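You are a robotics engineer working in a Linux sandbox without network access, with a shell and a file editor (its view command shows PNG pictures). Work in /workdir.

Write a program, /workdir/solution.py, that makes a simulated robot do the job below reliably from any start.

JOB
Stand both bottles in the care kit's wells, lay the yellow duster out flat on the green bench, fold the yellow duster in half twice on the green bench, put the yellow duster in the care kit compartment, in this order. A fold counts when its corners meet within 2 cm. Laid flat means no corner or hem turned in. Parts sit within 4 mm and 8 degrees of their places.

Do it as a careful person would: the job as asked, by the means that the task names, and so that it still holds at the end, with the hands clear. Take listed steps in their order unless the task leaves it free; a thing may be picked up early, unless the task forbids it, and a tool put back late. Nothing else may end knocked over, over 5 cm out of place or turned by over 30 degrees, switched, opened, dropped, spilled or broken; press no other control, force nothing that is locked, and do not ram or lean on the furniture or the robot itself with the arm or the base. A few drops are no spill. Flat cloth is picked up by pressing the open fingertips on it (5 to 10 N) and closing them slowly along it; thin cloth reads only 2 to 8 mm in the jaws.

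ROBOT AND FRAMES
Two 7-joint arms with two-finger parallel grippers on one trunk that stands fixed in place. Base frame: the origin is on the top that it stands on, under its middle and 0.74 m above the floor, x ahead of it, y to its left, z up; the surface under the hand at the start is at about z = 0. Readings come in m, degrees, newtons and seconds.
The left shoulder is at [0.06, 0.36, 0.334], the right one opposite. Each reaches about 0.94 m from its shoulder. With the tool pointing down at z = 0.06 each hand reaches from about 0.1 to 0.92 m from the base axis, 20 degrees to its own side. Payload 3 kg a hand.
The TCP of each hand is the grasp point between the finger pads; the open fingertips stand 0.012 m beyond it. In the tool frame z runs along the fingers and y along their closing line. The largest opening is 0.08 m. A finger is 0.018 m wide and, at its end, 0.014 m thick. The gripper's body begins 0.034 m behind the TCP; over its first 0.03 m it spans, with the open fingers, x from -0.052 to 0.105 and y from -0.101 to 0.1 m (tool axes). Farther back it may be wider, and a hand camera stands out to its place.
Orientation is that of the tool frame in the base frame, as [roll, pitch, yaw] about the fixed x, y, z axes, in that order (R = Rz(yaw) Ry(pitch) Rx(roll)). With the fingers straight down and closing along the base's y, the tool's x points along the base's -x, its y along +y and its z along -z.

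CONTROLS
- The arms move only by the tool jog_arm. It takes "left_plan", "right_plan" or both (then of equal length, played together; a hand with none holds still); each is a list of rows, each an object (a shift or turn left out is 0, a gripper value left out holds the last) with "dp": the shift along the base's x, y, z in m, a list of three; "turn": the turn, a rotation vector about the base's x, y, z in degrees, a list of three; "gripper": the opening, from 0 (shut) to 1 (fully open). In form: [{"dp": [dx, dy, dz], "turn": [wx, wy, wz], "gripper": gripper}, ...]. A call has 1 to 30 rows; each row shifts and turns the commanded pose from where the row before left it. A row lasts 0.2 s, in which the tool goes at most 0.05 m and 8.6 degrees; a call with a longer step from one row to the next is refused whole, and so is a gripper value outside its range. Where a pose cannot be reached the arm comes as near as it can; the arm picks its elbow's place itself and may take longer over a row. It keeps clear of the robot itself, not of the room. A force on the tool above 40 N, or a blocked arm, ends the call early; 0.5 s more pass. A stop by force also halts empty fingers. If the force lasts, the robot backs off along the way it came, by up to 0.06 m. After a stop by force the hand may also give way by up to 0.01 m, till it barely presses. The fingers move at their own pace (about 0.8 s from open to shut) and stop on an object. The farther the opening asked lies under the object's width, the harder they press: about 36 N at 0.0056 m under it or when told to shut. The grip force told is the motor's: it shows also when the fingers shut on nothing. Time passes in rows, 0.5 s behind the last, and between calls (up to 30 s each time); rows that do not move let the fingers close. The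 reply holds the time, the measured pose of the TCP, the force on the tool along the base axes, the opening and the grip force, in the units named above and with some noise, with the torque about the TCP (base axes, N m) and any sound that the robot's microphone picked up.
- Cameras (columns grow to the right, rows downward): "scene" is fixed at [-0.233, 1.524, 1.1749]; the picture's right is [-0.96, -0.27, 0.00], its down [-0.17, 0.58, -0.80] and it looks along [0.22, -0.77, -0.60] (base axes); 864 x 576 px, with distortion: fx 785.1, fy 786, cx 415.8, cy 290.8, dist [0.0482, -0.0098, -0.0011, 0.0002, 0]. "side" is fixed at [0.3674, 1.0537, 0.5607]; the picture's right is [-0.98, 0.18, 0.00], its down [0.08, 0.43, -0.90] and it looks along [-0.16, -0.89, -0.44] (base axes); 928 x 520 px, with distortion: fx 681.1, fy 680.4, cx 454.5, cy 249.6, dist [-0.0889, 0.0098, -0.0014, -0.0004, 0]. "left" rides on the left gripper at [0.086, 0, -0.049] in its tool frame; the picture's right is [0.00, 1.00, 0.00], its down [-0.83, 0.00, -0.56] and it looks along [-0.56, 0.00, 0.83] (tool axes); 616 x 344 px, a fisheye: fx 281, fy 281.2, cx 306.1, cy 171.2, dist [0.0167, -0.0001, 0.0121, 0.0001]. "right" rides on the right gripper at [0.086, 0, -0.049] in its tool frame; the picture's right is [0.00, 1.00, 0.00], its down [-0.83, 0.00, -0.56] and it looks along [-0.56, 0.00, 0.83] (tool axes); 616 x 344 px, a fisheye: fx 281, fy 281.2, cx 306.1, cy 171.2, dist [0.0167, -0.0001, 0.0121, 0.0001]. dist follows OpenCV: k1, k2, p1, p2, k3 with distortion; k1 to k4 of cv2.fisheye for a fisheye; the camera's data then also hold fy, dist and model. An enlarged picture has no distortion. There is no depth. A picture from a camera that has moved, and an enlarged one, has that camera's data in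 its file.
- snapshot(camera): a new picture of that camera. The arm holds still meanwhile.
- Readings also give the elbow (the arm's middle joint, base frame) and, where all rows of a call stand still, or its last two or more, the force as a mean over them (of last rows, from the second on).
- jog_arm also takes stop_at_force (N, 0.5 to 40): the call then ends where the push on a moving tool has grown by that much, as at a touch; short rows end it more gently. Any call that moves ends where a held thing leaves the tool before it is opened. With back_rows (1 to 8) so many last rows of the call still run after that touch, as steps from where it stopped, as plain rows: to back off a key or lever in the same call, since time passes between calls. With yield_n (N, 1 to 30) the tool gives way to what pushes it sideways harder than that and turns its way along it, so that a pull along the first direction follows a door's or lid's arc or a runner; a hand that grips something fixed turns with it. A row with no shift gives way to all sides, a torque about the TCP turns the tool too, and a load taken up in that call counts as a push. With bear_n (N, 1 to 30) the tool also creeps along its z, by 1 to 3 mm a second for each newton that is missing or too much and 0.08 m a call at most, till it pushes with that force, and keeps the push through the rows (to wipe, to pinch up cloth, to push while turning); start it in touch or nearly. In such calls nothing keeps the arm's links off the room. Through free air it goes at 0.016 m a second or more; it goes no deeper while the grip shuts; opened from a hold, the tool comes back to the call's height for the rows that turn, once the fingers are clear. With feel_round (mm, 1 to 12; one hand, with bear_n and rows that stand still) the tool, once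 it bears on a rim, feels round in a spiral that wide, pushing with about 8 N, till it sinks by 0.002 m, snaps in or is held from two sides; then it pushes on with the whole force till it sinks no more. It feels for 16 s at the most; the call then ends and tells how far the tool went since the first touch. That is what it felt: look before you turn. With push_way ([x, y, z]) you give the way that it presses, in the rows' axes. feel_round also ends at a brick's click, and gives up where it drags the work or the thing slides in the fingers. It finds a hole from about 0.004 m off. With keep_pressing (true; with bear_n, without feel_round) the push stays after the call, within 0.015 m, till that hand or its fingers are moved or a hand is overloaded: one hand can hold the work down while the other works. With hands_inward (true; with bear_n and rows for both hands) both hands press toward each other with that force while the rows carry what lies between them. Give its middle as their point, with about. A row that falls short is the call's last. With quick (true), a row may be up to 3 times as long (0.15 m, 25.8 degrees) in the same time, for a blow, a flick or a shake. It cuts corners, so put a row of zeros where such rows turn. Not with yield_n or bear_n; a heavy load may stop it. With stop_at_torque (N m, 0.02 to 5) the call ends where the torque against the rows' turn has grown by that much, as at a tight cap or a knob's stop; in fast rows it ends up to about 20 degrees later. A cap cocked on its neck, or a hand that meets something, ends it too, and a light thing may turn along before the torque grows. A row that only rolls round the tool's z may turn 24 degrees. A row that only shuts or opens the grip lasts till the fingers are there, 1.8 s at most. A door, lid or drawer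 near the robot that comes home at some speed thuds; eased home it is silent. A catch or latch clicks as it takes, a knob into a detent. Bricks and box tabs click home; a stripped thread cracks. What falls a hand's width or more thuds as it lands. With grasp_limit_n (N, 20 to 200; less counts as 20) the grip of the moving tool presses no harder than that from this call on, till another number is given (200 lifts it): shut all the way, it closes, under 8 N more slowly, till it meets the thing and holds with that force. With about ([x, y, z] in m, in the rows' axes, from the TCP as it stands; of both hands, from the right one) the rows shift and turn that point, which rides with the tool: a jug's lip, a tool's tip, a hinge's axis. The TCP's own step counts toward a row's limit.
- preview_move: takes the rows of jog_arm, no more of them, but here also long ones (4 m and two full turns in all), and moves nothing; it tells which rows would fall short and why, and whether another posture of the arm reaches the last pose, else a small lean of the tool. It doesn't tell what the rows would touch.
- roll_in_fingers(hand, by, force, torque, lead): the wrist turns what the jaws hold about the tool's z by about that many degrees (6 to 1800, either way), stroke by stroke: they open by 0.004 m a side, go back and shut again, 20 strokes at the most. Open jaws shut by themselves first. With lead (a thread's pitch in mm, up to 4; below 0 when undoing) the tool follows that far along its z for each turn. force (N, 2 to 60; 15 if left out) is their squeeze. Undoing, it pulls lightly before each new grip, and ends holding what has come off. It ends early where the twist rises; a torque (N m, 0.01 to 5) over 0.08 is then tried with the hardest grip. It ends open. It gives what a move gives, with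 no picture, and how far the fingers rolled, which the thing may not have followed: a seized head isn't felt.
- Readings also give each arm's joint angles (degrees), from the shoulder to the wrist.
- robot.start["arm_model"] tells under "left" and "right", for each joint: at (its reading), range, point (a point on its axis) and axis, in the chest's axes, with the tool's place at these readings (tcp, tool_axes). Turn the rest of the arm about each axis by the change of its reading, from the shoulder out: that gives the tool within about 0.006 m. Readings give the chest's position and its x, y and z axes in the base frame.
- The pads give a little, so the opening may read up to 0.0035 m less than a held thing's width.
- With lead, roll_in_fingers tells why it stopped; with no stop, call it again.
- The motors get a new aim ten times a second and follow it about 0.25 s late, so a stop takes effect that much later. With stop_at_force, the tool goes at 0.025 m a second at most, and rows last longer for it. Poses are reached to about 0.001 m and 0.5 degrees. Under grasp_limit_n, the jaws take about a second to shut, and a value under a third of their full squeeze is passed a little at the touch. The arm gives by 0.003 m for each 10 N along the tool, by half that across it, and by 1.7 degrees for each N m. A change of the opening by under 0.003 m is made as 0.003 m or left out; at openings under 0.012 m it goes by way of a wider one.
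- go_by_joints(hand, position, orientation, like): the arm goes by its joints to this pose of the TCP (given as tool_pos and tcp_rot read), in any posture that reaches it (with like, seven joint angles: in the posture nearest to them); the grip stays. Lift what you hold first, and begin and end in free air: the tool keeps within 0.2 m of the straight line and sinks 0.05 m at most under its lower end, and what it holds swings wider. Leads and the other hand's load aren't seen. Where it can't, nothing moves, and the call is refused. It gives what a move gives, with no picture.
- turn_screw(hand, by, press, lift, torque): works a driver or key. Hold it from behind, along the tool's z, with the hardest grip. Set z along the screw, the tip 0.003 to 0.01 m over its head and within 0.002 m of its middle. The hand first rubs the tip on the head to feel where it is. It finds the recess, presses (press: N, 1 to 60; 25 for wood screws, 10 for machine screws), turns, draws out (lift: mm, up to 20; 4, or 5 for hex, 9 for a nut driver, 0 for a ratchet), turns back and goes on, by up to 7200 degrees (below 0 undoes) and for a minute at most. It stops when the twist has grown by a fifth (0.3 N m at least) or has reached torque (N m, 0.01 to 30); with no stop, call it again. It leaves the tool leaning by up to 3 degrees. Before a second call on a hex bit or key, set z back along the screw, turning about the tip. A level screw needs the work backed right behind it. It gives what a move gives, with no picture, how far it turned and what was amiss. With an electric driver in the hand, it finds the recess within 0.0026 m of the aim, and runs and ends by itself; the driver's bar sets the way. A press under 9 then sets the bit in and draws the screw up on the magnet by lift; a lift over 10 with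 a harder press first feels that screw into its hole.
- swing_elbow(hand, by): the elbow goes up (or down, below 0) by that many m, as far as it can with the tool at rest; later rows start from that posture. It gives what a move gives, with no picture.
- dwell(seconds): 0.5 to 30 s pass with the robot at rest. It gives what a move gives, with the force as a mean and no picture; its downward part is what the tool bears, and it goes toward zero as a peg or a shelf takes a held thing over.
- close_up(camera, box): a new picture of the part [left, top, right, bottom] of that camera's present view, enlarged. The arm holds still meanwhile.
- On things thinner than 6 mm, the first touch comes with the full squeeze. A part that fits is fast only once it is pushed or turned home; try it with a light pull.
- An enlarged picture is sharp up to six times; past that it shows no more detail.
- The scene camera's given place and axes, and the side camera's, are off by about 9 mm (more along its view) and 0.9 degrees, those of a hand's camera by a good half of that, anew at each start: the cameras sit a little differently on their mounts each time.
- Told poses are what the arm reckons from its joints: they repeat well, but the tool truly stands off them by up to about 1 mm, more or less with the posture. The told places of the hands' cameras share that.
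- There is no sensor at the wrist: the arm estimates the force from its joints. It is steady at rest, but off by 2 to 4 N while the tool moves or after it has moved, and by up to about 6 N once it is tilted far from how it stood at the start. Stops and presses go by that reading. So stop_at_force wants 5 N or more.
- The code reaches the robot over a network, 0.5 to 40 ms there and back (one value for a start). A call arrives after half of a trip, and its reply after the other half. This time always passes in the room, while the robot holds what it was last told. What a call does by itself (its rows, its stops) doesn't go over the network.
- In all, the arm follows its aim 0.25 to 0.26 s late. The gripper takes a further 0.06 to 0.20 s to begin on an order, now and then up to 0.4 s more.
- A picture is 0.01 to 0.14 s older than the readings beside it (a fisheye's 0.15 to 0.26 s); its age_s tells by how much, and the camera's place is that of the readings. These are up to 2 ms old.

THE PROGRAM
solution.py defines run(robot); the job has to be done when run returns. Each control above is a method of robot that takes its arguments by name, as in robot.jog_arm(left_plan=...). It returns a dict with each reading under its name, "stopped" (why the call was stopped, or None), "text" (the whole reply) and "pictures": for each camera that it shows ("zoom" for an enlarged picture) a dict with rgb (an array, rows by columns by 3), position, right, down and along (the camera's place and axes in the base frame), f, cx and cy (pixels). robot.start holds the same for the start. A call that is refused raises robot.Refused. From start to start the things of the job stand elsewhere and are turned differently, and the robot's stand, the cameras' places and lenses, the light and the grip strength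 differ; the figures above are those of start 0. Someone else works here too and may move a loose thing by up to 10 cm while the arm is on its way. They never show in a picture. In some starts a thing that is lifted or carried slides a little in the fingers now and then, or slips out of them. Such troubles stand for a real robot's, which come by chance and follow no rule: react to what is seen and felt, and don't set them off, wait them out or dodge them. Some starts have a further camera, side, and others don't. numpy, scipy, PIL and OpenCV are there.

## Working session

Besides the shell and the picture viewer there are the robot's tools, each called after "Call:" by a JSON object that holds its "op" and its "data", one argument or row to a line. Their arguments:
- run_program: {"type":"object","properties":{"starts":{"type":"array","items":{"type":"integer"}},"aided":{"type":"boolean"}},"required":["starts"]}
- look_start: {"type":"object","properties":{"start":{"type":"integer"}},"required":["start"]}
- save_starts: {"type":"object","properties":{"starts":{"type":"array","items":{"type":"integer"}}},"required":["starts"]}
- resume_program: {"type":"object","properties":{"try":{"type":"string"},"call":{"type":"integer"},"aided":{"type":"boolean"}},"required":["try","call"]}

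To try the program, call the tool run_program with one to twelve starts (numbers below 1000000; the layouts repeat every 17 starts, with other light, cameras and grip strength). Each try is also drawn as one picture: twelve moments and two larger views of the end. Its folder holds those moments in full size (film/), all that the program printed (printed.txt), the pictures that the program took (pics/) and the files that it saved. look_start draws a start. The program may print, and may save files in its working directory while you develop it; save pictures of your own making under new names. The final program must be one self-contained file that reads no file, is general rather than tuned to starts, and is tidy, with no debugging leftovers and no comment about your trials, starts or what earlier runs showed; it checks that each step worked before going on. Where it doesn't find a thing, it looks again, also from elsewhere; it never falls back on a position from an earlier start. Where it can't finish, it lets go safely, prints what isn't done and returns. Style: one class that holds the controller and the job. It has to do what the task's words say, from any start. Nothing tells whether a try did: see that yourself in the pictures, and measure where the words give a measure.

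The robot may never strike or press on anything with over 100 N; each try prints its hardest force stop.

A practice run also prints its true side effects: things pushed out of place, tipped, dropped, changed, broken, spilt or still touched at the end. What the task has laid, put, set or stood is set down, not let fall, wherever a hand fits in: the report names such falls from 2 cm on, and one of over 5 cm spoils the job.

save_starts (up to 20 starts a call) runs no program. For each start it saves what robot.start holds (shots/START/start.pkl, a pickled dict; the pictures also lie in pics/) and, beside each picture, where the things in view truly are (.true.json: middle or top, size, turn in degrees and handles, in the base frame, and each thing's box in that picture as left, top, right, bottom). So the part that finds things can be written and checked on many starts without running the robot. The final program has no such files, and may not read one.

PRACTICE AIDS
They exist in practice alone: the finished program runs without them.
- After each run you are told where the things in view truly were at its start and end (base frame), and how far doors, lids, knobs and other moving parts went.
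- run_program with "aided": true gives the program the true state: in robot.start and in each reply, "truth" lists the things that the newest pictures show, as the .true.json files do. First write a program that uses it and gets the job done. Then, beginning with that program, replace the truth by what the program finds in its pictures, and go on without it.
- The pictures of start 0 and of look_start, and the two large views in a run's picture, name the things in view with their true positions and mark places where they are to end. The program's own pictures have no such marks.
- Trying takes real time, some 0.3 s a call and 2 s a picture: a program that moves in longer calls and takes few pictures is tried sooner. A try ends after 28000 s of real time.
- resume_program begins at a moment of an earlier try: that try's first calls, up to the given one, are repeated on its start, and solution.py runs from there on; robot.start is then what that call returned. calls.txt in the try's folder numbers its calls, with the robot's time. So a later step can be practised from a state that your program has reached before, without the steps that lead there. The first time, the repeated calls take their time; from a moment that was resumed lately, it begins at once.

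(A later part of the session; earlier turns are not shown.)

```bash
cd /workdir && sed -n 68,115p src/60_cloth.py; cat src/70_fold.py src/80_stow.py src/90_job.py
```

```text
            log('RES pinch', attempt, {h: (self.state[h + '_opening'], self.state[h + '_finger_force'], poses[h][[0, 1, 3, 4, 6]]) for h in poses})
            lack = {hand: np.sign(np.clip(reading, *readings[hand]) - reading)
                    for hand in poses for reading in [self.state[hand + '_opening']]}
            poses = {hand: changed(pose, opening=min(pose[6] + 0.007 * lack[hand], FULL_OPENING))
                     for hand, pose in poses.items() if lack[hand]}
            if attempt == 2 or not poses:
                break
            self.work_jaws({hand: pressed[hand] for hand in poses}, inward, {hand: openings[hand][-2::-1] for hand in poses})
            self.move(self.above({hand: self.aim[hand] for hand in poses}, clear))
        return all(map(self.holds_cloth, hands))

    def drop_cloth(self):
        """Lowers whatever cloth is held to the bench, opens the jaws and lifts the hands."""
        hands = [hand for hand in HANDS if self.aim[hand][6] == 0 or self.aim[hand][2] < 0.08]
        if hands:
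            low, high = self.leaned({hand: [changed(self.aim[hand], z=z) for z in (0.024, TRAVEL_HEIGHT)] for hand in hands})
            self.move({hand: low[hand] for hand in hands if self.holds_cloth(hand) and self.aim[hand][2] > 0.04})
            opened = {hand: changed(self.aim[hand], opening=max(self.aim[hand][6], 0.04)) for hand in hands}
            self.move(opened, {'rows': 2}, {hand: changed(high[hand], opening=opened[hand][6]) for hand in hands})

    @staticmethod
    def carry_tracks(poses, turn, path, apart):
        """Tracks that lift the cloth at these poses, turn it, and take the middle of the hands along a path."""
        centre = np.mean([pose[:2] for pose in poses], axis=0)
        top = path[0][2]
        stops = [(centre + (path[0][:2] - centre) * share, z, share, None)
                 for share, z in ((0, 0.014), (0, 0.1), (0.33, 0.7 * top), (0.66, top), (1, top))]
        stops += [(point[:2], point[2], 1, apart) for point in path[1:]]
        return [np.array([changed(pose, z=z, yaw=pose[3] + turn * share, xy=xy + turned(
            pose[:2] - centre if width is None else unit(pose[:2] - centre) * width / 2, turn * share))
            for xy, z, share, width in stops]) for pose in poses]

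    @staticmethod
    def path_to(end, forward, stops):
        """The TCP's points at stops, each a distance short of the end and a height of the fingertips."""
        return [raised(end - forward * short, 0.012 + height) for short, height in stops]

    @staticmethod
    def glide(length, travel):
        """Stops on which cloth that hangs this long touches the bench on the move, and trails behind."""
        return [(travel, length + 0.05), (travel, length + 0.015), (travel - 0.09, length - 0.03), (0.33 * travel, 0.45 * length)]

    def stretched(self, legs, widest):
        """Draws the hands apart till the cloth is taut. Returns the legs with the hands that far apart."""
        line = self.aim[LEFT][:2] - self.aim[RIGHT][:2]
        wider = unit(line) * np.clip((widest - np.linalg.norm(line)) / 2, 0.003, 0.06)
        self.move({hand: changed(self.aim[hand], xy=self.aim[hand][:2] + SIDE[hand] * wider) for hand in HANDS},
                  step=0.003, stop_at_force=6)

    # ------------------------------------------------------------------ folding the duster

    @staticmethod
    def page_turn(starts, ends, asides):
        """The legs on which both hands pinch a strip's end, their wrists leaning apart, and turn it over.

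        The corners at both ends, and how far beside the long edges the hands stay, are given for left and right.
        """
        legs = [{} for _ in range(7)]
        for hand, start, end, aside in zip(HANDS, starts, ends, asides):
            forward, grip = unit(end - start), END_GRIP
            origin, way = start + SIDE[hand] * aside * across(forward), np.linalg.norm(end - start) - grip - FLAP_SHORT
            for leg, (ahead, z, tip) in zip(legs, (
                    (-END_PINCH / 2, 0.014, END_TILT), (0.002, 0.05, 0), (0.2 * way, 0.09, 0), (0.54 * way, 0.11, 15),
                    (0.81 * way, 0.085, 22), (way - 0.004, 0.055, 25), (way, 0.045, 25))):
                leg[hand] = tipped(pose_of(origin + (grip + ahead) * forward, z, bearing(-forward) - 90 * SIDE[hand], -18,
                                           opening=END_PINCH), forward, -tip)
        return legs

    def strip_place(self, side):
        """Where the duster, folded once and lying along x, leaves the arms room for the second fold."""
        middles = grid(np.arange(0.34, 0.44, 0.01), np.arange(-0.02, 0.2, 0.01))
        corners = np.array([[1, 0.5], [1, -0.5]]) * side / 2
        legs = self.page_turn(corners, corners * [-1, 1], (0.02, 0.02))
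        lack = sum(np.maximum(0.012 - self.margins(hand, changed(np.tile(leg[hand], (len(middles), 1)), middles + leg[hand][:2])), 0)
                   for leg in legs[::3] for hand in HANDS)
        lack += np.maximum(0.06 - self.ground_room(middles[:, None] + grid(*[np.linspace(-1, 1, 9)] * 2) * corners[0]).min(axis=1), 0)
        return middles[np.argmin(np.linalg.norm(middles - (0.41, 0.03), axis=1) + 10 * lack)]

    def fold_once(self, duster):
        """Lifts the duster along its middle, so that its halves hang side by side, and trails them down as one.

        Returns the direction from the open edge to the crease.
        """
        side = duster['size'].mean()
        middle, length, ground = self.strip_place(side), (side - PINCH) / 2, 2 * LAYER
        travel = 1.25 * length + 0.05
        stops = [(short, height + ground) for short, height in (
            (travel, length + 0.045), (travel, length + 0.016), (travel - 0.07, length - 0.02),
            (travel - 0.13, length - 0.07), (travel - 0.165, 0.03), (0.025, 0.012), (0, 0.004))]
        ways, courses, curling = [], [], self.curling_corners(duster) - duster['middle']
        for turns, angle in itertools.product(range(4), (90, 270)):
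            corners, forward = np.roll(duster['quad'], turns, axis=0), heading(angle)
            ends = np.array([corners[:2].mean(axis=0), corners[2:].mean(axis=0)])
            ahead = -across(unit(ends[1] - ends[0]))
            turn, points = wrapped(angle - bearing(ahead)), ends + 0.018 * unit(ends[::-1] - ends) - 0.002 * ahead
            beneath = curling[np.argmax(curling @ ahead)]
            if abs(turn) < 135 and turned(beneath, turn)[0] > 0:
                path = self.path_to(middle + forward * (side / 4 - PINCH / 2), forward, stops)
                near_kit = np.maximum(0.04 - self.off_kit(path[0][:2] + np.outer(np.linspace(-side, side, 9) / 2, [1, 0])), 0)
                poses = [pose_of(point, 0.014, bearing(ahead) - 90, opening=PINCH) for point in points]
                ways.append((abs(turn) / 60 + 100 * near_kit.max() + 4 * (beneath @ self.laid < 0),
                             self.carry_tracks(poses, turn, path, np.linalg.norm(points[0] - points[1])), [0, 0]))
                courses.append(forward)
        cost, index, legs = self.plan_tracks(ways)
        forward = courses[index]
        self.note('fold1', legs[0], cost)
        log('RES fold1', middle, forward, 'curling', curling + duster['middle'], 'laid', self.laid, ways[index][0])
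        if (self.travel(legs[1]) and self.pinch(legs[0], 0.016)
                and self.move(*shut(legs[1:3]), step=0.012) and self.move(*shut(legs[3:5]), step=0.025)):
            self.duster_place = middle
            legs = self.stretched(shut(legs[5:]), np.linalg.norm(self.aim[LEFT][:2] - self.aim[RIGHT][:2]) + 0.02)
            if (self.move({**legs[0], 'step': 0.02}, {'rows': 3}, *legs[1:-1], step=0.1, quick=True)
                    and self.move(legs[-1], {'rows': 1}, step=0.02)):
                opened = [{hand: changed(pose, pose[:2] + forward * ahead, pose[2] + rise, opening=opening)
                           for hand, pose in legs[-1].items()} for ahead, rise, opening in (
                    (0.008, 0, 0.02), (0.018, 0, 0.04), (0.028, 0, 0.056), (0.04, 0.003, 0.056))]
                self.move(*opened[:3], {'rows': 2}, {**opened[3], 'step': 0.01})
        self.drop_cloth()
        return forward

    def fold_again(self, strip, crease):
        """Turns the strip's far end over onto its near one. Returns the direction in which it went."""
        by_x = strip['quad'][np.argsort(-strip['quad'][:, 0])]
        starts, ends = (pair[np.argsort(-pair[:, 1])] for pair in (by_x[:2], by_x[2:]))
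        forward = unit(np.sum(ends - starts, axis=0))
        legs = self.page_turn(starts, ends, [0.024 if SIDE[hand] * crease[1] > 0 else 0.019 for hand in HANDS])
        self.note('fold2', legs[0], min(self.margins(h, [l[h] for l in legs]).min() for h in HANDS) * 1000)
        if (self.travel(self.above(legs[0], 0.04)) and self.reachable(legs) and self.pinch(legs[0], 0.016, forward, depth=0.0038)
                and self.move({**shut(legs)[1], 'step': 0.012}, *shut(legs[2:]), step=0.025)):
            self.move(*({hand: tipped(changed(pose, pose[:2] + forward * ahead, z, opening=opening), forward, tip)
                         for hand, pose in legs[-1].items()} for ahead, z, tip, opening in (
                (0.006, 0.045, 0, 0.018), (0.014, 0.043, 5, 0.03), (0.014, 0.043, 5, 0.03), (0.006, TRAVEL_HEIGHT, 5, 0.03))))
            self.duster_place = 0.25 * starts.mean(axis=0) + 0.75 * ends.mean(axis=0)
        self.drop_cloth()
        return forward

    def smooth_fold(self, crease, forward):
        """Wipes out the hem that the second fold has left turned back. Returns the duster if it then lies folded."""
        packet = self.see_duster()
        self.is_folded(packet, 2)
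        for _ in range(3):
            if packet['size'][1] > 0.23 or packet['fill'] < 0.8:
                break
            open_end, crease_end = (max(packet['quad'], key=lambda corner: corner @ (forward + way * crease)) for way in (-1, 1))
            along = unit(crease_end - open_end)
            for end, aside in ((open_end, 0.031), (crease_end, -0.035)):
                self.turn_out(end + aside * along - (FLAP_SHORT + 0.034) * forward, forward)
            packet = self.see_duster()
            self.is_folded(packet, 2)
            outward = unit(forward - along)
            self.turn_out(open_end - 0.07 * outward, outward)
            packet = self.see_duster()
            if self.is_folded(packet, 2):
                return packet
        return None

    # ------------------------------------------------------------------ putting the duster away

    def slide_way(self, packet, goal, turn):
        """The cost and the (x, y, turn) stops of a way on which the folded duster slides clear of everything."""
        start, rim = packet['middle'], packet['frame'] - packet['middle']
        rim = np.concatenate([rim, rim / 3, (rim + np.roll(rim, 1, axis=0)) / 2])
        vias = grid(*(mean + np.arange(-5, 6) * 0.04 for mean in (start + goal) / 2), [0, turn / 2, turn])
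        share = np.linspace(0, 1, 7)[:, None, None]
        first, last = np.append(start, 0), np.append(goal, turn)
        stops = np.concatenate([first + (vias - first) * share[:-1], vias + (last - vias) * share])
        angles = np.radians(stops[..., 2, None, None])
        points = stops[..., None, :2] + np.cos(angles) * rim + np.sin(angles) * rim[:, ::-1] * [-1, 1]
        lack = np.maximum(0.015 - self.ground_room(points).min(axis=-1), 0)
        costs = 100 * lack.sum(axis=0) + 2 * np.linalg.norm(np.diff(stops[..., :2], axis=0), axis=-1).sum(axis=0)
        return costs.min(), stops[::2, np.argmin(costs)]

    def plan_stroke(self, stops):
        """The legs on which one hand slides the folded duster through as many of the stops as it can, or None."""
        for count in range(len(stops), 1, -1):
            track = np.array([pose_of(stop[:2], 0.02, stop[2], opening=0.06) for stop in stops[:count]])
            legs = self.plan_tracks([(0, [changed(track, yaw=track[:, 3] + angle)], [0]) for angle in range(0, 180, 20)], 0.1)[2]
            if self.feasible(legs):
                return legs
        return None

    def slide(self, stops):
        """Presses open fingertips on the folded duster's middle and slides it through (x, y, turn) stops.

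        Returns through how many degrees it was turned.
        """
        done = 0
        while done < len(stops) - 1:
            legs = self.plan_stroke(stops[done:])
            if legs is None or not self.travel(self.above(legs[0], 0.045)):
                break
            self.note('slide', legs[0], len(legs))
            (hand, pressed), = self.press(legs[0], 0.025, 0.0008).items()
            self.move(*(self.above(leg, pressed[2] - self.touch_height(pressed)) for leg in legs[1:]), step=0.02)
            self.duster_place = self.aim[hand][:2]
            self.move({hand: changed(self.aim[hand], z=TRAVEL_HEIGHT)})
            done += len(legs) - 1
        return stops[done, 2]

    def entry(self, angle):
        """For the folded duster coming from this side of the kit: where its middle waits, and where the drag ends."""
        middle, outward = COMPARTMENT_MIDDLE - [0.012 * abs(np.sin(np.radians(angle))), 0], heading(angle)
        diamond = turned(SQUARE * DUSTER / 4, angle + 45)
        diamond = np.concatenate([diamond + (np.roll(diamond, 1, axis=0) - diamond) * share for share in (0, 0.25, 0.5, 0.75)])
        back = next(back for back in np.arange(0.15, 0.4, 0.005)
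                    if (np.abs(middle + back * outward + diamond) - KIT_HALF).max(axis=1).min() > 0.035)
        ahead = min(0.085, *((COMPARTMENT_HALF - 0.03) / np.maximum(np.abs(outward), 0.01)))
        return self.on_kit(middle + back * outward), self.on_kit(middle - ahead * outward)

    @staticmethod
    def drag_ways(tip, forward, end, cost=0.0):
        """Ways on which the jaws take the folded duster's closed corner and draw it over the kit's rim."""
        start = tip - BEAK * forward
        stops = ((start, 0.014, 0), (start + 0.015 * forward, 0.055, 0), (0.6 * start + 0.4 * end, 0.07, 1),
                 (end - 0.06 * forward, 0.065, 1), (end, 0.034, 1))
        return [(cost + abs(twist) / 20, [np.array([
            pose_of(xy, z, bearing(forward) + twist * share, opening=0.078 if z < 0.02 else 0.03) for xy, z, share in stops])], [0])
            for twist in (0, -45, 45)]

    def lift_ways(self, tip, closed):
        """Ways on which the folded duster hangs by its closed corner, and is trailed down into the compartment."""
        pose, ways = pose_of(tip - BEAK * closed, 0.014, bearing(closed), opening=0.078), []
        for angle, stretch, over in itertools.product(range(60, 301, 15), (1.0, 0.85), (0, 180)):
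            forward = -heading(angle + self.kit[2])
            path = self.path_to(self.entry(angle)[1], forward, [(stretch * short, height) for short, height in (
                (0.33, 0.24), (0.32, 0.205), (0.25, 0.165), (0.16, 0.11), (0.06, 0.055), (0, 0.022))])
            turn = wrapped(bearing(forward) - bearing(closed) + over)
            track, = self.carry_tracks([pose], turn, path, None)
            track[1:, 6] = 0.03
            cost = abs(wrapped(angle - 45, 90)) / 30 + (abs(turn) + 3 * over) / 120 + 30 * (1 - stretch)
            ways.append((cost + 3 * (abs(angle - 180) > 90), [track], [0]))
        return ways

    def plan_entry(self, packet, closed):
        """The stops of the slide and the end of the drag that get the duster into the kit, or None."""
        ways, courses = [], []
        for angle, farther in itertools.product(range(90, 271, 15), (0.0, 0.1)):
            forward, (waiting, end) = -heading(angle + self.kit[2]), self.entry(angle)
            waiting = waiting - farther * forward
            cost, stops = self.slide_way(packet, waiting, wrapped(bearing(forward) - bearing(closed)))
            if cost < 4:
                cost += abs(wrapped(angle - 45, 90)) / 30 + 10 * farther
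                ways += self.drag_ways(waiting + 0.113 * forward, forward, end, cost)
                courses += [(stops, end)] * 3
        cost, index, legs = self.plan_tracks(ways, 0.02)
        log('RES entry', round(cost, 1), index is not None and courses[index][1])
        return courses[index] if ways and self.feasible(legs) else None

    def draw_in(self, ways):
        """Takes the folded duster by its closed corner and brings it into the compartment on the best of these ways."""
        cost, _, legs = self.plan_tracks(ways, 0.02)
        self.note('drag', legs[0], cost)
        if self.feasible(legs) and self.travel(self.above(legs[0], 0.045)) and self.pinch(legs[0], 0.012, depth=0.0):
            if self.move({**shut(legs)[1], 'step': 0.012}, *shut(legs[2:]), step=0.018):
                self.duster_place = self.on_kit(COMPARTMENT_MIDDLE)
        self.drop_cloth()

    def overhang_of(self, packet):
        """How far the folded duster's middle, and its outline, lie beyond the compartment's walls."""
        return [(np.abs(turned(points - self.on_kit(COMPARTMENT_MIDDLE), -self.kit[2])) - COMPARTMENT_HALF).max()
                for points in (packet['middle'], packet['outline'])]

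    def put_away(self, packet, closed):
        """Slides the folded duster next to the kit, its closed corner first, and draws it into the compartment.

        Returns whether it lies there still folded.
        """
        entry, slides = None, 0
        for _ in range(8):
            tip = max(packet['frame'], key=lambda corner: corner @ closed)
            closed = unit(tip - packet['middle'])
            middle, outline = self.overhang_of(packet)
            log('RES overhang', round(middle, 3), round(outline, 3))
            if outline < -0.002:
                return True
            if middle < -0.03:
                turn = wrapped(self.kit[2] - bearing(packet['frame'][1] - packet['frame'][0]), 90)
                self.slide(np.linspace([*packet['middle'], 0], [*self.on_kit(COMPARTMENT_MIDDLE), turn], 3))
            elif entry and np.linalg.norm(packet['middle'] - entry[0][-1, :2]) < 0.03 and closed @ unit(entry[1] - tip) > 0.93:
                self.draw_in(self.drag_ways(tip, closed, entry[1]))
            else:
                self.check_kit()
                entry, slides = self.plan_entry(packet, closed) if slides < 3 else None, slides + 1
                if entry:
                    closed = turned(closed, self.slide(entry[0]))
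                else:
                    self.draw_in(self.lift_ways(tip, closed))
            packet = self.see_duster()
            if self.off_kit(packet['middle']) < 0.05:
                self.follow_kit([packet['view']])
            if not self.is_folded(packet, 2):
                break
        return False

    # ------------------------------------------------------------------ the job

    def stow_duster(self):
        """Lays the duster flat, folds it twice and puts it away; begins anew where a step has come out badly."""
        for _ in range(10):
            try:
                self.check_kit()
                crease = self.fold_once(self.lay_flat())
                strip = self.see_duster()
                if self.is_folded(strip, 1):
                    forward = self.fold_again(strip, crease)
                    packet = self.smooth_fold(crease, forward)
                    if packet and self.put_away(packet, crease - forward):
                        return
            except Trouble as trouble:
                print('beginning anew:', trouble)
                log('RES trouble', trouble)
                self.drop_cloth()
        raise Trouble('the duster is not folded and put away')
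```

```bash
cd /workdir && cat src/20_motion.py; cat dev/e_all.py; cat dev/build.sh; ls dev
```

```text
class Job:
    """The controller of both arms and the job that it does."""

    def __init__(self, robot):
        self.robot = robot
        self.state = robot.start
        self.aim = {hand: pose_of((0, 0), 0) for hand in HANDS}
        for hand in HANDS:
            self.aim[hand] = self.measured(hand)
        self.camera_error = {hand: np.zeros(6) for hand in HANDS}
        self.bench_colour = {}
        self.free = np.zeros(MAP_SHAPE, np.uint8)
        self.overhang = np.zeros(MAP_SHAPE, bool)
        self.room = None
        self.walls = None
        self.kit = None
        self.bottles = {}
        self.load = {}
        self.pinch_width = {}
        self.laid = np.zeros(2)
        self.tugged = 0.0
        self.duster_place = np.array([0.36, 0.28])
        self.chance = np.random.default_rng(0)

    # ------------------------------------------------------------------ moving

    def measured(self, hand):
        """The pose as the arm reads it, with the opening last asked for."""
        position = self.state[hand + '_tool_pos']
        return oriented(changed(self.aim[hand], xy=position[:2], z=position[2]),
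                        Rotation.from_euler('xyz', self.state[hand + '_tcp_rot'], degrees=True))

    def move(self, *legs, step=0.045, **options):
        """Goes through legs, each {hand: pose} with an optional 'step' (m a row) or 'rows'.

        Returns whether the hands got to the last pose without a stop.
        """
        hands = [hand for hand in HANDS if any(hand in leg for leg in legs)]
        if not hands:
            return True
        track, turn = [{hand: self.aim[hand] for hand in hands}], 22.0 if 'quick' in options else 8.0
        for leg in legs:
            begin = track[-1]
            shift = {hand: leg.get(hand, begin[hand]) - begin[hand] for hand in hands}
            rows = max(leg.get('rows', 1), *(
                int(np.ceil(max(np.linalg.norm(d[:3]) / leg.get('step', step), np.linalg.norm(d[3:6]) / turn) - 1e-6))
                for d in shift.values()))
            for row in range(1, rows + 1):
                track.append({hand: changed(begin[hand] + shift[hand] * row / rows,
                                            opening=begin[hand][6] + shift[hand][6]) for hand in hands})
        while len(track) > 1:
            part = track[:31]
            if self.play(part, options):
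                track = track[len(part) - 1:]
            elif options or 'left the tool' not in str(self.state['stopped']) or not all(map(self.holds_cloth, hands)):
                return False
            else:
                done = np.argmin([sum(np.linalg.norm((stop[hand] - self.aim[hand])[:3]) for hand in hands) for stop in part])
                track = [{hand: self.aim[hand] for hand in hands}] + track[done + 1:]
                if len(track) > 1:
                    track.insert(1, {hand: (track[0][hand] + track[1][hand]) / 2 for hand in hands})
        return True

    @staticmethod
    def rows_along(poses):
        """The rows of a plan that leads from each pose to the next."""
        return [{'dp': (after - before)[:3].tolist(),
                 'turn': (rotation_of(after) * rotation_of(before).inv()).as_rotvec(degrees=True).tolist(),
                 'gripper': float(np.clip(after[6] / FULL_OPENING, 0, 1))} for before, after in zip(poses, poses[1:])]

    def play(self, track, options):
        """One call of jog_arm along a track of poses."""
        plans = {hand + '_plan': self.rows_along([stop[hand] for stop in track]) for hand in track[0]}
        self.state = self.robot.jog_arm(**plans, **options)
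        arrived = not self.state['stopped']
        for hand, goal in track[-1].items():
            self.aim[hand] = goal
            off = self.measured(hand) - goal
            if 'bear_n' not in options:
                arrived = arrived and np.linalg.norm(off[:3]) < 0.012 and np.linalg.norm(off[3:6]) < 5
        for hand, goal in track[-1].items():
            if not arrived or 'bear_n' in options:
                self.aim[hand] = self.measured(hand)
        return arrived

    def margins(self, hand, poses):
        """How far (m) each pose is from the arm's limits and from touching the room; below 0 is bad."""
        poses = np.atleast_2d(poses)
        balls, slack, _ = arm_balls(hand, poses)
        if hand in self.load:
            balls = np.concatenate([balls, self.load[hand] + np.pad(poses[:, None, :3], ((0, 0), (0, 0), (0, 1)))], axis=1)
        return np.minimum(slack, self.clearance(hand, balls))

    def clearance(self, hand, balls):
        """How far each set of an arm's balls is from the robot's trunk, the walls and the things on the bench."""
        x, y, z, radius = np.moveaxis(balls, 2, 0)
        gaps = [ball_gap(balls[:, :14], MAST_BALLS), (z - radius)[:, 2:].min(axis=1) + 0.006]
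        for owner in HANDS:
            gaps.append(ball_gap(balls[:, :14 if owner == hand else 20], BASE_BALLS + [*shoulder_of(owner), 0]))
        if self.room is not None:
            front, right = self.walls
            gaps.append((np.minimum(front - x - np.where(z > 0.2, 0.025, 0.0), y - right) - radius).min(axis=1))
            cells = np.clip(np.rint((balls[..., :2] - MAP_ORIGIN) / MAP_CELL).astype(int), 0, np.array(MAP_SHAPE) - 1)
            above = np.maximum(z - CLUTTER_HEIGHT, 0)
            gaps.append((np.hypot(self.room[cells[..., 0], cells[..., 1]], above) - radius).min(axis=1))
        if self.kit is not None:
            local = np.abs(turned(balls[..., :2] - self.kit[:2], -self.kit[2]))
            outside = np.linalg.norm(np.maximum(local - KIT_HALF, 0), axis=-1)
            clear = np.hypot(outside, np.maximum(z - KIT_TOP, 0)) - radius
            inside = np.abs(turned(balls[:, :2, :2] - self.on_kit(COMPARTMENT_MIDDLE), -self.kit[2]))
            clear[:, :2] = np.maximum(clear[:, :2], (COMPARTMENT_HALF - inside).min(axis=-1) - radius[:, :2])
            gaps.append(clear.min(axis=1) + 0.004)
        for name, (place, floor) in self.bottles.items():
            outside = np.maximum(np.linalg.norm(balls[..., :2] - place, axis=-1) - BOTTLES[name]['radius'], 0)
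            gaps.append((np.hypot(outside, np.maximum(z - floor - BOTTLES[name]['height'], 0)) - radius).min(axis=1))
        return np.min(gaps, axis=0)

    def pair_margins(self, poses):
        """The margins of both arms at {hand: poses}, which includes the gap between them."""
        poses = {hand: np.atleast_2d(poses.get(hand, self.aim[hand])) for hand in HANDS}
        gap = ball_gap(*(arm_balls(hand, poses[hand])[0] for hand in HANDS)) - 0.005
        return np.minimum(gap, np.minimum(*(self.margins(hand, poses[hand]) for hand in HANDS)))

    def feasible(self, legs):
        """Whether the arms reach these legs without touching anything."""
        return self.pair_margins({hand: [leg.get(hand, self.resting(hand)) for leg in legs] for hand in HANDS}).min() > -0.002

    def on_kit(self, local):
        return self.kit[:2] + turned(local, self.kit[2])

    def carry(self, hand, goal):
        """Takes a loaded hand to the goal: up to the goal's height, and across past everything."""
        first = changed(self.aim[hand], z=max(self.aim[hand][2], goal[2]))
        middle = (first + goal) / 2
        vias = np.array([changed(middle, xy=middle[:2] + shift) for shift in grid(*[np.arange(-3, 4) * 0.05] * 2)])
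        share = np.linspace(0, 1, 9)[1:, None, None]
        samples = np.concatenate([first + (vias - first) * share, vias + (goal - vias) * share[:-1]])
        ends = min(0.008, *self.margins(hand, [first, goal]))
        lack = np.maximum(ends - self.margins(hand, samples.reshape(-1, 7)).reshape(-1, len(vias)).min(axis=0), 0)
        length = sum(np.linalg.norm((vias - end)[:, :2], axis=1) for end in (first, goal))
        return self.move({hand: first}, {hand: vias[np.argmin(length + 100 * lack)]}, {hand: goal}, step=0.012)

    def arm_at(self, hand, joints):
        """The TCP, the tool's axes, the wrist and the elbow at each row of joint angles."""
        start = self.robot.start
        model, joints = start['arm_model'][hand], np.atleast_2d(joints)
        tips = model['tcp'] + np.vstack([np.zeros(3), model['tool_axes']])
        points = np.tile([model['point'][3], model['point'][5], *tips], (len(joints), 1, 1))
        for index in reversed(range(7)):
            turn = Rotation.from_rotvec(np.outer(model['at'][index] - joints[:, index], unit(model['axis'][index])), degrees=True)
            beyond, pivot = slice((index > 2) + (index > 4), None), model['point'][index]
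            points[:, beyond] = (points[:, beyond] - pivot) @ turn.as_matrix() + pivot
        points += start['chest position']
        return points[:, 2], (points[:, 3:] - points[:, 2:3]).transpose(0, 2, 1), points[:, 1], points[:, 0]

    def joints_for(self, hand, pose):
        """The joint angles that reach a pose with the elbow up, or None."""
        axes, direction = rotation_of(pose).as_matrix(), bearing(pose[:3] - shoulder_of(hand))

        def misfit(joints):
            places, turns, _, _ = self.arm_at(hand, joints)
            return np.concatenate([places[0] - pose[:3], 0.2 * (turns[0] - axes).ravel(), joints[2:3] * 1e-4])

        guess = [-SIDE[hand] * direction, 10, 0, 110, 0, 60, SIDE[hand] * (pose[3] - direction)]
        fit = least_squares(misfit, np.clip(guess, *JOINT_LIMITS), bounds=JOINT_LIMITS, max_nfev=40)
        return fit.x if np.abs(fit.fun[:12]).max() < 0.002 else None

    def stations(self, hand, goal):
        """(pose, joint angles) by which an arm may pass, from where it is to a goal; None if that is out of reach."""
        here = self.aim[hand]
        poses = [self.resting(hand)] + [changed(pose, z=max(pose[2] + 0.06, 0.24)) for pose in (here, goal)]
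        poses += [changed((here + goal) / 2, z=0.3, pitch=0, roll=0), changed(self.resting(hand), yaw=goal[3], pitch=0), goal]
        stations = [(here, np.array(self.state[hand + '_joint angles']))]
        stations += [(pose, self.joints_for(hand, pose)) for pose in poses]
        return None if stations[-1][1] is None else [station for station in stations if station[1] is not None]

    def swing_costs(self, hand, stations):
        """For each pair of stations: the arm's balls on the way by the joints, and what that way costs."""
        joints = np.array([station[1] for station in stations])
        shifts = joints[None] - joints[:, None]
        samples = joints[:, None, None] + shifts[:, :, None] * np.linspace(0, 1, 15)[:, None]
        places, axes, wrist, elbow = self.arm_at(hand, samples.reshape(-1, 7))
        balls = enclosing_balls(hand, places, axes, np.full(len(places), FULL_OPENING), wrist, elbow)
        gaps = np.minimum(self.clearance(hand, balls), places[:, 2] - 0.06).reshape(samples.shape[:3])
        lack = np.maximum(np.minimum(0.012, gaps[..., [0, -1]].min(axis=2) - 0.002) - gaps.min(axis=2), 0)
        span = np.abs(shifts).max(axis=2)
        costs = np.where(span < 4, 0.01, 1 + span / 60) + 1000 * (lack + np.maximum(-gaps[..., -1], 0))
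        return balls.reshape(*samples.shape[:3], -1, 4), costs

    def swings(self, goals, barred):
        """The (hand, pose, joint angles) by which the arms get to their goals, one move after another, or None."""
        stations = {hand: self.stations(hand, goals[hand]) for hand in HANDS}
        if None in stations.values():
            return None
        ways = {hand: self.swing_costs(hand, stations[hand]) for hand in HANDS}
        counts = [len(stations[hand]) for hand in HANDS]
        graph = np.zeros(counts * 2)
        for hand, parked in itertools.product(HANDS, range(max(counts))):
            if parked < len(stations[OTHER[hand]]):
                moving, standing = ways[hand][0], ways[OTHER[hand]][0][parked, parked, 0]
                tips = np.linalg.norm(moving[..., :2, :3].mean(axis=-2) - standing[:2, :3].mean(axis=0), axis=-1)
                gaps = np.minimum(ball_gap(moving, standing), tips - SWING_DISTANCE)
                costs = ways[hand][1] + 300 * np.maximum(0.012 - gaps[..., 1:].min(axis=2), 0)
                poses = np.array([station[0][:6] for station in stations[hand]])
                for ends in barred[hand]:
                    costs += 50 * np.outer(*(np.abs(poses - end[:6]).max(axis=1) < 0.01 for end in ends))
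                costs[1:, 0] = 0
                graph[np.s_[:, parked, :, parked] if hand == LEFT else np.s_[parked, :, parked, :]] += costs
        previous = dijkstra(graph.reshape(np.prod(counts), -1), indices=0, return_predecessors=True)[1]
        node, moves = len(previous) - 1, []
        while node > 0:
            after, node = divmod(node, counts[1]), previous[node]
            which = int(after[0] == node // counts[1])
            moves.insert(0, (HANDS[which], *stations[HANDS[which]][after[which]]))
        return moves

    def travel(self, goals):
        """Takes empty hands to their goals through free air; a hand without a goal goes to rest.

        Returns whether they got there.
        """
        goals = {hand: goals.get(hand, self.resting(hand)) for hand in HANDS}
        barred = {hand: [] for hand in HANDS}
        for attempt in range(5):
            self.shift(self.parted(self.aim))
            if attempt == 3:
                self.shift({hand: changed(pose, pose[:2] + [0, 0.08 * SIDE[hand]], max(pose[2], 0.24))
                            for hand, pose in self.aim.items() if SIDE[hand] * pose[1] < 0.3})
            moves = self.swings(self.parted(goals), barred)
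            if moves is None:
                break
            for hand, pose, joints in moves:
                begin = self.aim[hand]
                if not self.swing(hand, pose, joints):
                    barred[hand].append((begin, pose))
                    break
            else:
                if self.shift(goals):
                    return True
        log('RES travel failed', goals)
        return False

    def shift(self, poses):
        """Moves those hands that aren't at these poses yet."""
        return self.move({hand: pose for hand, pose in poses.items() if not np.allclose(pose, self.aim[hand], atol=1e-3)})

    @staticmethod
    def parted(poses):
        """The poses of both hands raised and drawn apart as far as a move by the joints wants."""
        line = poses[LEFT][:3] - poses[RIGHT][:3]
        away = unit(line[:2]) * max(SWING_DISTANCE + 0.03 - np.linalg.norm(line), 0) / 2
        return {hand: changed(pose, pose[:2] + SIDE[hand] * away, max(pose[2], TRAVEL_HEIGHT)) for hand, pose in poses.items()}

    def swing(self, hand, pose, joints):
        """Moves an arm by its joints, unless it is nearly there. Returns whether it arrived."""
        if np.abs(joints - self.state[hand + '_joint angles']).max() < 4:
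            return True
        try:
            self.state = self.robot.go_by_joints(hand=hand, position=pose[:3].tolist(), like=joints.tolist(),
                                                 orientation=rotation_of(pose).as_euler('xyz', degrees=True).tolist())
        except self.robot.Refused as refusal:
            log('RES refused', refusal, hand, pose, joints, self.state[hand + '_joint angles'])
            line = np.linspace(self.aim[hand], changed(pose, opening=self.aim[hand][6]), 12)
            return self.pair_margins({hand: line}).min() > 0 and self.move({hand: line[-1]})
        self.aim[hand] = changed(pose, opening=self.aim[hand][6])
        log('   swing', hand, pose, joints, self.state[hand + '_joint angles'], self.measured(hand) - pose, self.state['stopped'])
        if self.state['stopped']:
            self.aim[hand] = self.measured(hand)
        return not self.state['stopped']

    def reachable(self, legs):
        """Whether the robot expects to get through these legs from where it is."""
        plans = {hand + '_plan': self.rows_along([self.aim[hand]] + [leg[hand] for leg in legs]) for hand in legs[0]}
        text = self.robot.preview_move(**plans)['text']
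        if 'fall short' in text: log('RES preview', text)
        return 'fall short' not in text

    def lean_options(self, hand, track):
        """Each pose of a track in all leans, and what each costs; on the bench both fingertips stay level."""
        poses = changed(np.repeat(track[:, None], len(LEANS), axis=1), pitch=LEANS[:, 0], roll=LEANS[:, 1])
        costs = np.where(track[:, 2:3] < 0.03, (LEANS[:, 0] / 20) ** 2 + 100 * np.abs(LEANS[:, 1]),
                         np.sum((LEANS / 60) ** 2, axis=1))
        balls, _, twist = arm_balls(hand, poses.reshape(-1, 7))
        outward = track[:, :2] - shoulder_of(hand)[:2]
        outward = np.repeat(outward / np.linalg.norm(outward, axis=1, keepdims=True), len(LEANS), axis=0)
        cramped = np.maximum(-0.13 - np.sum((balls[:, ELBOW, :2] - shoulder_of(hand)[:2]) * outward, axis=1), 0)
        lack = np.maximum(0.01 - self.margins(hand, poses.reshape(-1, 7)), 0)
        strain = 1000 * lack + 15 * cramped + np.maximum(twist - 65, 0) / 12
        return poses, costs + strain.reshape(costs.shape), balls.reshape(*costs.shape, -1, 4)

    def best_leans(self, options, stiffness=0.005):
        """The cost and {hand: track} of the leans that suit both arms; a hand without options rests.

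        Each degree by which a lean changes along the way costs as much as stiffness.
        """
        options = dict(options)
        count = len(next(iter(options.values()))[0])
        for hand in set(HANDS) - set(options):
            rest = self.resting(hand)
            options[hand] = [np.tile(part, (count,) + (1,) * part.ndim) for part in (
                rest[None], np.zeros(1), arm_balls(hand, rest)[0])]
        (left, left_costs, left_balls), (right, right_costs, right_balls) = (options[hand] for hand in HANDS)
        gap = ball_gap(left_balls[:, :, None], right_balls[:, None])
        costs = (left_costs[:, :, None] + right_costs[:, None] + 600 * np.maximum(0.005 - gap, 0)
                 + 40 * np.maximum(0.03 - gap, 0)).reshape(count, -1)
        pairs = np.array(np.unravel_index(np.arange(costs.shape[1]), gap.shape[1:]))
        change = stiffness * sum(np.abs(LEANS[:, None] - LEANS).sum(axis=2)[np.ix_(picks, picks)] for picks in pairs)
        for stop in range(1, count):
            costs[stop] += (costs[stop - 1] + change).min(axis=1)
        path = [np.argmin(costs[-1])]
        for stop in reversed(range(count - 1)):
            path.insert(0, np.argmin(costs[stop] + change[path[0]]))
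        return costs[-1].min(), {LEFT: left[range(count), pairs[0, path]], RIGHT: right[range(count), pairs[1, path]]}

    def leaned(self, tracks, stiffness=0.005):
        """The legs along {hand: track}, with leans that keep the arms within reach and off everything."""
        options = {hand: self.lean_options(hand, np.array(track)) for hand, track in tracks.items()}
        leaned = self.best_leans(options, stiffness)[1]
        return [dict(zip(tracks, poses)) for poses in zip(*(leaned[hand] for hand in tracks))]

    def plan_tracks(self, ways, stiffness=0.005):
        """Picks one of the ways, and hands, yaws and leans for it.

        A way is (cost, tracks, plays): one or two tracks of upright poses, and by how many degrees the yaw of
        each may differ. Returns the cost, the way's index, and the legs, whose hands come in the tracks' order.
        """
        candidates = []
        for index, (cost, tracks, plays) in enumerate(ways):
            options = [{hand: [] for hand in HANDS} for _ in tracks]
            for (number, track), hand in itertools.product(enumerate(tracks), HANDS):
                for flip, play in itertools.product(range(-360, 361, 180), {-plays[number], 0, plays[number]}):
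                    yaws = track[:, 3] + flip + play
                    if np.abs(yaws).max() < 200:
                        option = self.lean_options(hand, changed(track, yaw=yaws))
                        crossing = np.maximum(-SIDE[hand] * track[:, 1], 0)
                        crossing = 4 * crossing.mean() + 60 * max(crossing.max() - 0.17, 0)
                        options[number][hand].append((abs(play) / 60 + np.abs(yaws).mean() / 200 + crossing, option))
            for hands in itertools.permutations(HANDS, len(tracks)):
                for choice in itertools.product(*(option[hand] for option, hand in zip(options, hands))):
                    extra = cost + sum(part[0] for part in choice)
                    bound = extra + sum(part[1][1].min(axis=1).sum() for part in choice)
                    candidates.append((bound, extra, index, {hand: part[1] for hand, part in zip(hands, choice)}))
        best = (np.inf, None, None)
        for bound, extra, index, options in sorted(candidates, key=lambda candidate: candidate[0])[:16]:
            if bound < best[0]:
                cost, tracks = self.best_leans(options, stiffness)
                if cost + extra < best[0]:
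                    best = cost + extra, index, [dict(zip(options, poses)) for poses in zip(*map(tracks.get, options))]
        return best

    @staticmethod
    def resting(hand):
        """A pose high on the hand's own side, out of the other's way."""
        return pose_of((0.5, 0.37 * SIDE[hand]), 0.3, 0, 10)

    def rests(self, hand):
        return np.allclose(self.aim[hand], self.resting(hand), atol=0.01)
LIMIT = 2300
def closeup(j, tag, point, yaw=None, distance=0.2):
    hand = LEFT if point[1] > 0 else RIGHT
    v = j.look_at(hand, raised(point, 0.005), distance, yaw, 200)
    keep = {k: v[k] for k in v if k not in ('red', 'blue', 'light', 'bench', 'yellow', 'smooth', 'shading')}
    pickle.dump(dict(view=keep, truth=j.robot.truth['yellow duster'], point=point), open(f'c{j.count:02d}_{tag}.pkl', 'wb'))

def is_folded(j, d, layers):
    C = report(j, f'F{layers}')[:, :2]
    D = np.sort(np.linalg.norm(C[:, None] - C, axis=2), axis=1)
    if layers == 1: return 0.11 < d['size'][0] < 0.2 and d['size'][1] > 0.25 and D[:, 1].max() < 0.035
    return d['size'][1] < 0.2 and d['size'][0] > 0.135 and D.max() < 0.021
Job.is_folded = is_folded

def run(robot):
    j = Job(Spy(robot))
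    j.chance = np.random.default_rng(j.robot.id + 5)
    j.survey()
    for name in BOTTLES:
        try: j.stow_bottle(name)
        except Trouble as t: log('RES trouble', t)
    try:
        j.stow_duster()
        j.note('DONE')
    except TimeUp:
        pass
    j.travel({})
#!/bin/bash
# build.sh [experiment.py ...]
cd /workdir
if [ -z "$1" ]; then cat src/*.py > solution.py; else cat $(ls src/*.py | grep -v 99_) dev/starts.py dev/debug.py "$@" > solution.py; fi
python3 -c "import ast;ast.parse(open('solution.py').read())" && wc -l solution.py
base0.py
base1.py
base2.py
base3.py
build.sh
debug.py
e_all.py
e_all_resume.py
e_bottle.py
e_flat.py
e_fold.py
e_land.py
e_pinch.py
e_put.py
e_study.py
e_study_f2.py
e_study_land.py
e_study_put.py
e_study_turn.py
e_survey.py
e_tmp.py
fake.py
lg.py
mkstate.py
mont.py
seq.py
side.py
starts.py
state.py
state_ear.py
state_flap.py
state_flat.py
state_packet.py
state_strip.py
```

```bash
cd /workdir && tail -42 runs/073_start104/log.txt | cut -c1-260; cat dev/debug.py | head -90
```

```text
  #348 close_up rt=1897 t=None
RES trouble the care kit is not to be seen
  #349 go_by_joints rt=1900 t=663.2
   swing right [  0.353  -0.418   0.348 -45.     26.      0.      0.08 ] [-18.904 -30.13    0.    143.915  11.127  89.882  23.74 ] [-18.6, -30.1, -0.3, 143.8, 11.1, 90.0, 23.9] [-0.   0.   0.  -0.1  0.2  0.   0. ] None
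  #350 close_up rt=1901 t=None
  #351 go_by_joints rt=1905 t=666.0
   swing right [ 0.352 -0.361  0.408 45.    26.     0.     0.08 ] [ 10.576 -34.793  -0.    139.026 -14.464  97.454 -33.543] [10.2, -34.9, 0.3, 139.1, -14.4, 97.3, -33.9] [-0.  -0.   0.   0.2 -0.1 -0.   0. ] None
  #352 close_up rt=1907 t=None
  #353 go_by_joints rt=1911 t=668.7
   swing right [  0.352  -0.417   0.408 -45.     26.      0.      0.08 ] [-19.172 -31.914   0.    136.517  11.157  98.942  25.268] [-18.8, -31.9, -0.4, 136.5, 11.1, 99.0, 25.7] [-0.     0.    -0.    -0.277  0.2    0.093  0.   ] None
  #354 close_up rt=1912 t=None
RES trouble the care kit is not to be seen
  #355 go_by_joints rt=1914 t=670.3
   swing right [  0.353  -0.418   0.348 -45.     26.      0.      0.08 ] [-18.904 -30.13    0.    143.915  11.127  89.882  23.74 ] [-18.6, -29.9, -0.3, 143.8, 11.1, 90.0, 23.9] [ 0.001  0.    -0.    -0.077  0.3    0.093  0.   ] None
  #356 close_up rt=1915 t=None
  #357 go_by_joints rt=1918 t=673.0
   swing right [ 0.352 -0.361  0.408 45.    26.     0.     0.08 ] [ 10.576 -34.793  -0.    139.026 -14.464  97.454 -33.543] [9.8, -34.9, 0.6, 139.1, -14.3, 97.4, -33.8] [-0.    -0.     0.    -0.154  0.     0.186  0.   ] None
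  #358 close_up rt=1919 t=None
  #359 go_by_joints rt=1922 t=675.7
   swing right [  0.352  -0.417   0.408 -45.     26.      0.      0.08 ] [-19.172 -31.914   0.    136.517  11.157  98.942  25.268] [-18.6, -31.9, -0.4, 136.5, 10.8, 98.9, 25.5] [-0.    -0.001  0.    -0.054  0.     0.186  0.   ] None
  #360 close_up rt=1923 t=None
RES trouble the care kit is not to be seen
  #361 go_by_joints rt=1925 t=677.3
   swing right [  0.353  -0.418   0.348 -45.     26.      0.      0.08 ] [-18.904 -30.13    0.    143.915  11.127  89.882  23.74 ] [-18.4, -30.0, -0.3, 143.7, 10.8, 90.1, 23.8] [0.    0.    0.001 0.246 0.    0.186 0.   ] None
  #362 close_up rt=1927 t=None
  #363 go_by_joints rt=1929 t=680.0
   swing right [ 0.352 -0.361  0.408 45.    26.     0.     0.08 ] [ 10.576 -34.793  -0.    139.026 -14.464  97.454 -33.543] [10.5, -34.9, 0.1, 139.1, -14.4, 97.4, -33.7] [ 0.   0.   0.   0.1 -0.1 -0.   0. ] None
  #364 close_up rt=1930 t=None
  #365 go_by_joints rt=1933 t=682.7
   swing right [  0.352  -0.417   0.408 -45.     26.      0.      0.08 ] [-19.172 -31.914   0.    136.517  11.157  98.942  25.268] [-18.2, -32.0, -0.8, 136.6, 10.9, 98.8, 25.7] [-0.  -0.   0.  -0.1 -0.1  0.   0. ] None
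  #366 close_up rt=1935 t=None
RES trouble the care kit is not to be seen
  #367 go_by_joints rt=1936 t=684.2
   swing right [  0.353  -0.418   0.348 -45.     26.      0.      0.08 ] [-18.904 -30.13    0.    143.915  11.127  89.882  23.74 ] [-18.1, -30.2, -0.7, 144.0, 10.9, 89.8, 23.9] [-0.     0.     0.     0.077  0.    -0.093  0.   ] None
  #368 close_up rt=1938 t=None
  #369 go_by_joints rt=1940 t=687.0
   swing right [ 0.352 -0.361  0.408 45.    26.     0.     0.08 ] [ 10.576 -34.793  -0.    139.026 -14.464  97.454 -33.543] [10.4, -34.8, 0.2, 139.1, -14.5, 97.3, -33.7] [ 0.     0.    -0.     0.123  0.     0.093  0.   ] None
  #370 close_up rt=1942 t=None
  #371 go_by_joints rt=1944 t=689.7
   swing right [  0.352  -0.417   0.408 -45.     26.      0.      0.08 ] [-19.172 -31.914   0.    136.517  11.157  98.942  25.268] [-18.4, -31.8, -0.8, 136.5, 11.1, 98.9, 25.7] [ 0.    -0.     0.    -0.247  0.2   -0.186  0.   ] None
  #372 close_up rt=1946 t=None
RES trouble the care kit is not to be seen


# ======================= development only =======================
import time, pickle
np.set_printoptions(precision=3, suppress=True, linewidth=220)
LOG = open('log.txt', 'w')
def log(*a):
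    print(*a, file=LOG, flush=True)

class TimeUp(Exception): pass
class Spy:
    def __init__(self, robot):
        self.last = 0; self.r = robot; self.start = robot.start; self.Refused = robot.Refused
        self.t0 = time.time(); self.n = 0; self.truth = {}; self.note(robot.start)
        self.id = STARTS.get(tuple(robot.start['left_tool_pos']), int(robot.start['left_tool_pos'][0] * 1e4) % 100 + 100)
    def note(self, s):
        for t in s.get('truth') or []:
            was = self.truth.get(t['name'])
            if was and any(k in t['name'] for k in ('kit', 'bottle', 'brush', ' tin')) and 'centre' in t and np.linalg.norm(np.subtract(t['centre'], was['centre'])) > 0.003:
                log('RES MOVED', t['name'], was['centre'], t['centre'], t.get('tilt'))
            self.truth[t['name']] = t
            if t['name'] == 'yellow duster' and t['own_corners'] != getattr(self, 'last', 0) and s.get('pictures'):
                self.last = t['own_corners']
                C = np.array(t['own_corners'])
                log('   truth', t['own_corners'], 'open', t['lies_open'], 'top', t['top_z'], 'sides', np.linalg.norm(C - np.roll(C, -1, 0), axis=1))
    def __getattr__(self, name):
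        f = getattr(self.r, name)
        def call(**kw):
            s = f(**kw); self.n += 1
            head = f"  #{self.n} {name} rt={time.time()-self.t0:.0f} t={s.get('clock')}"
            if name == 'jog_arm':
                extra = [l for l in s['text'].split('\n') if not l.startswith(('clock', 'left_', 'right_', 'chest', 'left joints', 'right joints', 'stop'))]
                for h in HANDS:
                    if h + '_plan' in kw:
                        head += f" | {h[0]}{len(kw[h+'_plan'])} {s[h+'_tool_pos']} F={s[h+'_wrist_force']} o={s[h+'_opening']} g={s[h+'_finger_force']}"
                if s['stopped'] or extra: head += f"\n  !! {s['stopped']} {extra} q={s['left_joint angles']} {s['right_joint angles']}"
            log(head); self.note(s)
            return s
        return call

LIMIT = 1700
def note(self, what, poses=None, cost=0):
    duster = self.duster
    if time.time() - self.robot.t0 > LIMIT and what in ('hang', 'tips', 'hem', 'corners', 'frame', 'flip'): raise TimeUp
    self.count = getattr(self, 'count', 0) + 1
    v = duster['view']; mid = duster['middle']; cell = 0.001; o = mid - 0.24
    im = np.clip(top_view(v, v['rgb'], o, (480, 480), cell, 0.002), 0, 255).astype(np.uint8)[..., ::-1].copy()
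    px = lambda p: tuple(int(round(t)) for t in ((np.asarray(p)[:2] - o) / cell)[::-1])
    T = self.robot.truth.get('yellow duster')
    if T:
        for c in T['own_corners']: cv2.circle(im, px(c), 5, (0, 0, 255), 1, cv2.LINE_AA)
    for h, p in (poses or {}).items():
        u = heading(p[3] + 90) * p[6] / 2
        cv2.line(im, px(p[:2] - u), px(p[:2] + u), (255, 0, 0) if h == LEFT else (255, 0, 255), 2, cv2.LINE_AA)
    cv2.putText(im, f"{self.robot.id}.{self.count} {what} a={duster['area']:.2f} T={T['lies_open'] if T else '-'}", (3, 470), 0, 0.8, (255, 255, 255), 2, cv2.LINE_AA)
    cv2.imwrite(f'n{self.count:02d}.jpg', im)
    log('RES note', self.count, what, round(cost, 1), round(duster['area'], 3), T['lies_open'] if T else '', 'call', self.robot.n, 'rt', round(time.time() - self.robot.t0))
    keep = {k: v[k] for k in v if k not in ('red', 'blue', 'light', 'bench', 'yellow', 'smooth', 'shading')}
    pickle.dump(dict(view=keep, truth=T, kit=self.kit, bottles=self.bottles, walls=self.walls, room=None if self.room is None else self.room.astype(np.float16), err=self.camera_error, bench=self.bench_colour, aim=self.aim, call=self.robot.n), open(f'n{self.count:02d}.pkl', 'wb'))
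Job.note = note

def peek(j, tag, forward, save=True):
    if not getattr(j, 'peeking', False): return
    j.move({h: j.aim[h] for h in HANDS}, {'rows': 1})
    j.peeks = getattr(j, 'peeks', 0) + 1
    out = []
    for h in HANDS:
        p = j.measured(h)
        if p[2] > 0.299 and j.rests(h): continue
        v = j.picture(h, p[:3] - [0, 0, 0.012], 280)
        if save: cv2.imwrite(f'p{j.peeks:03d}{h[0]}_{tag}.jpg', cv2.resize(v['rgb'][..., ::-1], (480, round(480 * v['rgb'].shape[0] / v['rgb'].shape[1])), interpolation=cv2.INTER_AREA))
        C = np.array(j.robot.truth['yellow duster']['own_corners'])
        text = h[0] + f" o={j.state[h+'_opening']}"
        for k in range(4):
            d = C[k] - p[:3]
            if np.linalg.norm(d) < 0.1: text += f" c{k}({1000*d[:2]@forward:.0f},{1000*d[:2]@across(forward):.0f},{1000*d[2]+12:.0f})"
        out.append(text)
    log('RES peek', j.peeks, tag, ' | '.join(out))
Job.peek = peek

def report(j, what, variant=''):
    C = np.array(j.robot.truth['yellow duster']['own_corners'])
    D = np.linalg.norm(C[:, None] - C, axis=2) * 1000
    log('RES RESULT', what, variant, 'd01 d23 d12 d30 d02 d13', np.round([D[0, 1], D[2, 3], D[1, 2], D[3, 0], D[0, 2], D[1, 3]]), j.duster['size'], round(j.duster['fill'], 2))
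    j.note(what)
    return C

def glance(j, tag):
    if not getattr(j, 'peeking', False): return
    j.peeks = getattr(j, 'peeks', 0) + 1
```

```bash
cd /workdir && for s in 100 101 102 104 105 106 107 108 109 110; do echo "== $s"; grep -A3 -E "note [0-9]+ fold2" runs/073_start$s/log.txt | grep -E "note|pinch|touch" | cut -c1-200; done; grep -hE "RES shake" -A3 runs/073_start1*/log.txt | grep -E "shake|note" | cut -c1-60 | paste - - | head -70
```

```text
== 100
RES note 16 fold2 7.9 0.553 0.5 call 310 rt 1617
== 101
RES note 14 fold2 4.3 0.548 0.5 call 293 rt 1794
== 102
RES note 15 fold2 6.3 0.55 0.5 call 273 rt 1579
== 104
RES note 12 fold2 5.5 0.564 0.52 call 216 rt 1264
== 105
RES note 11 fold2 6.8 0.566 0.53 call 196 rt 1058
== 106
RES note 8 fold2 6.0 0.56 0.53 call 145 rt 769
RES note 24 fold2 6.3 0.556 0.52 call 396 rt 2317
== 107
RES note 12 fold2 5.9 0.558 0.52 call 257 rt 1605
== 108
RES note 11 fold2 6.8 0.555 0.51 call 209 rt 1171
== 109
RES note 21 fold2 6.4 0.562 0.51 call 401 rt 2455
== 110
RES note 13 fold2 5.5 0.559 0.53 call 212 rt 1105
RES note 29 fold2 4.1 0.534 0.51 call 421 rt 2472
RES shake 0	RES shake 1
RES shake 2	RES shake 0
RES shake 1	RES shake 0
RES shake 1	RES shake 2
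RES shake 0	RES shake 0
RES shake 0	RES shake 1
RES shake 2	RES shake 0
RES shake 1	RES shake 2
RES shake 0	RES shake 1
RES shake 2	RES shake 0
RES shake 1	RES shake 2
RES shake 0	RES shake 1
RES shake 2	RES shake 2
RES shake 0	RES shake 1
RES shake 2	RES shake 0
RES shake 0	RES shake 1
RES shake 2	RES shake 0
RES shake 1	RES shake 2
RES shake 0	RES shake 1
RES shake 1	RES shake 2
RES shake 0	RES shake 1
RES shake 2	RES shake 0
RES shake 1	RES shake 2
RES shake 0	RES shake 1
RES shake 1	RES shake 2
RES shake 0	
```

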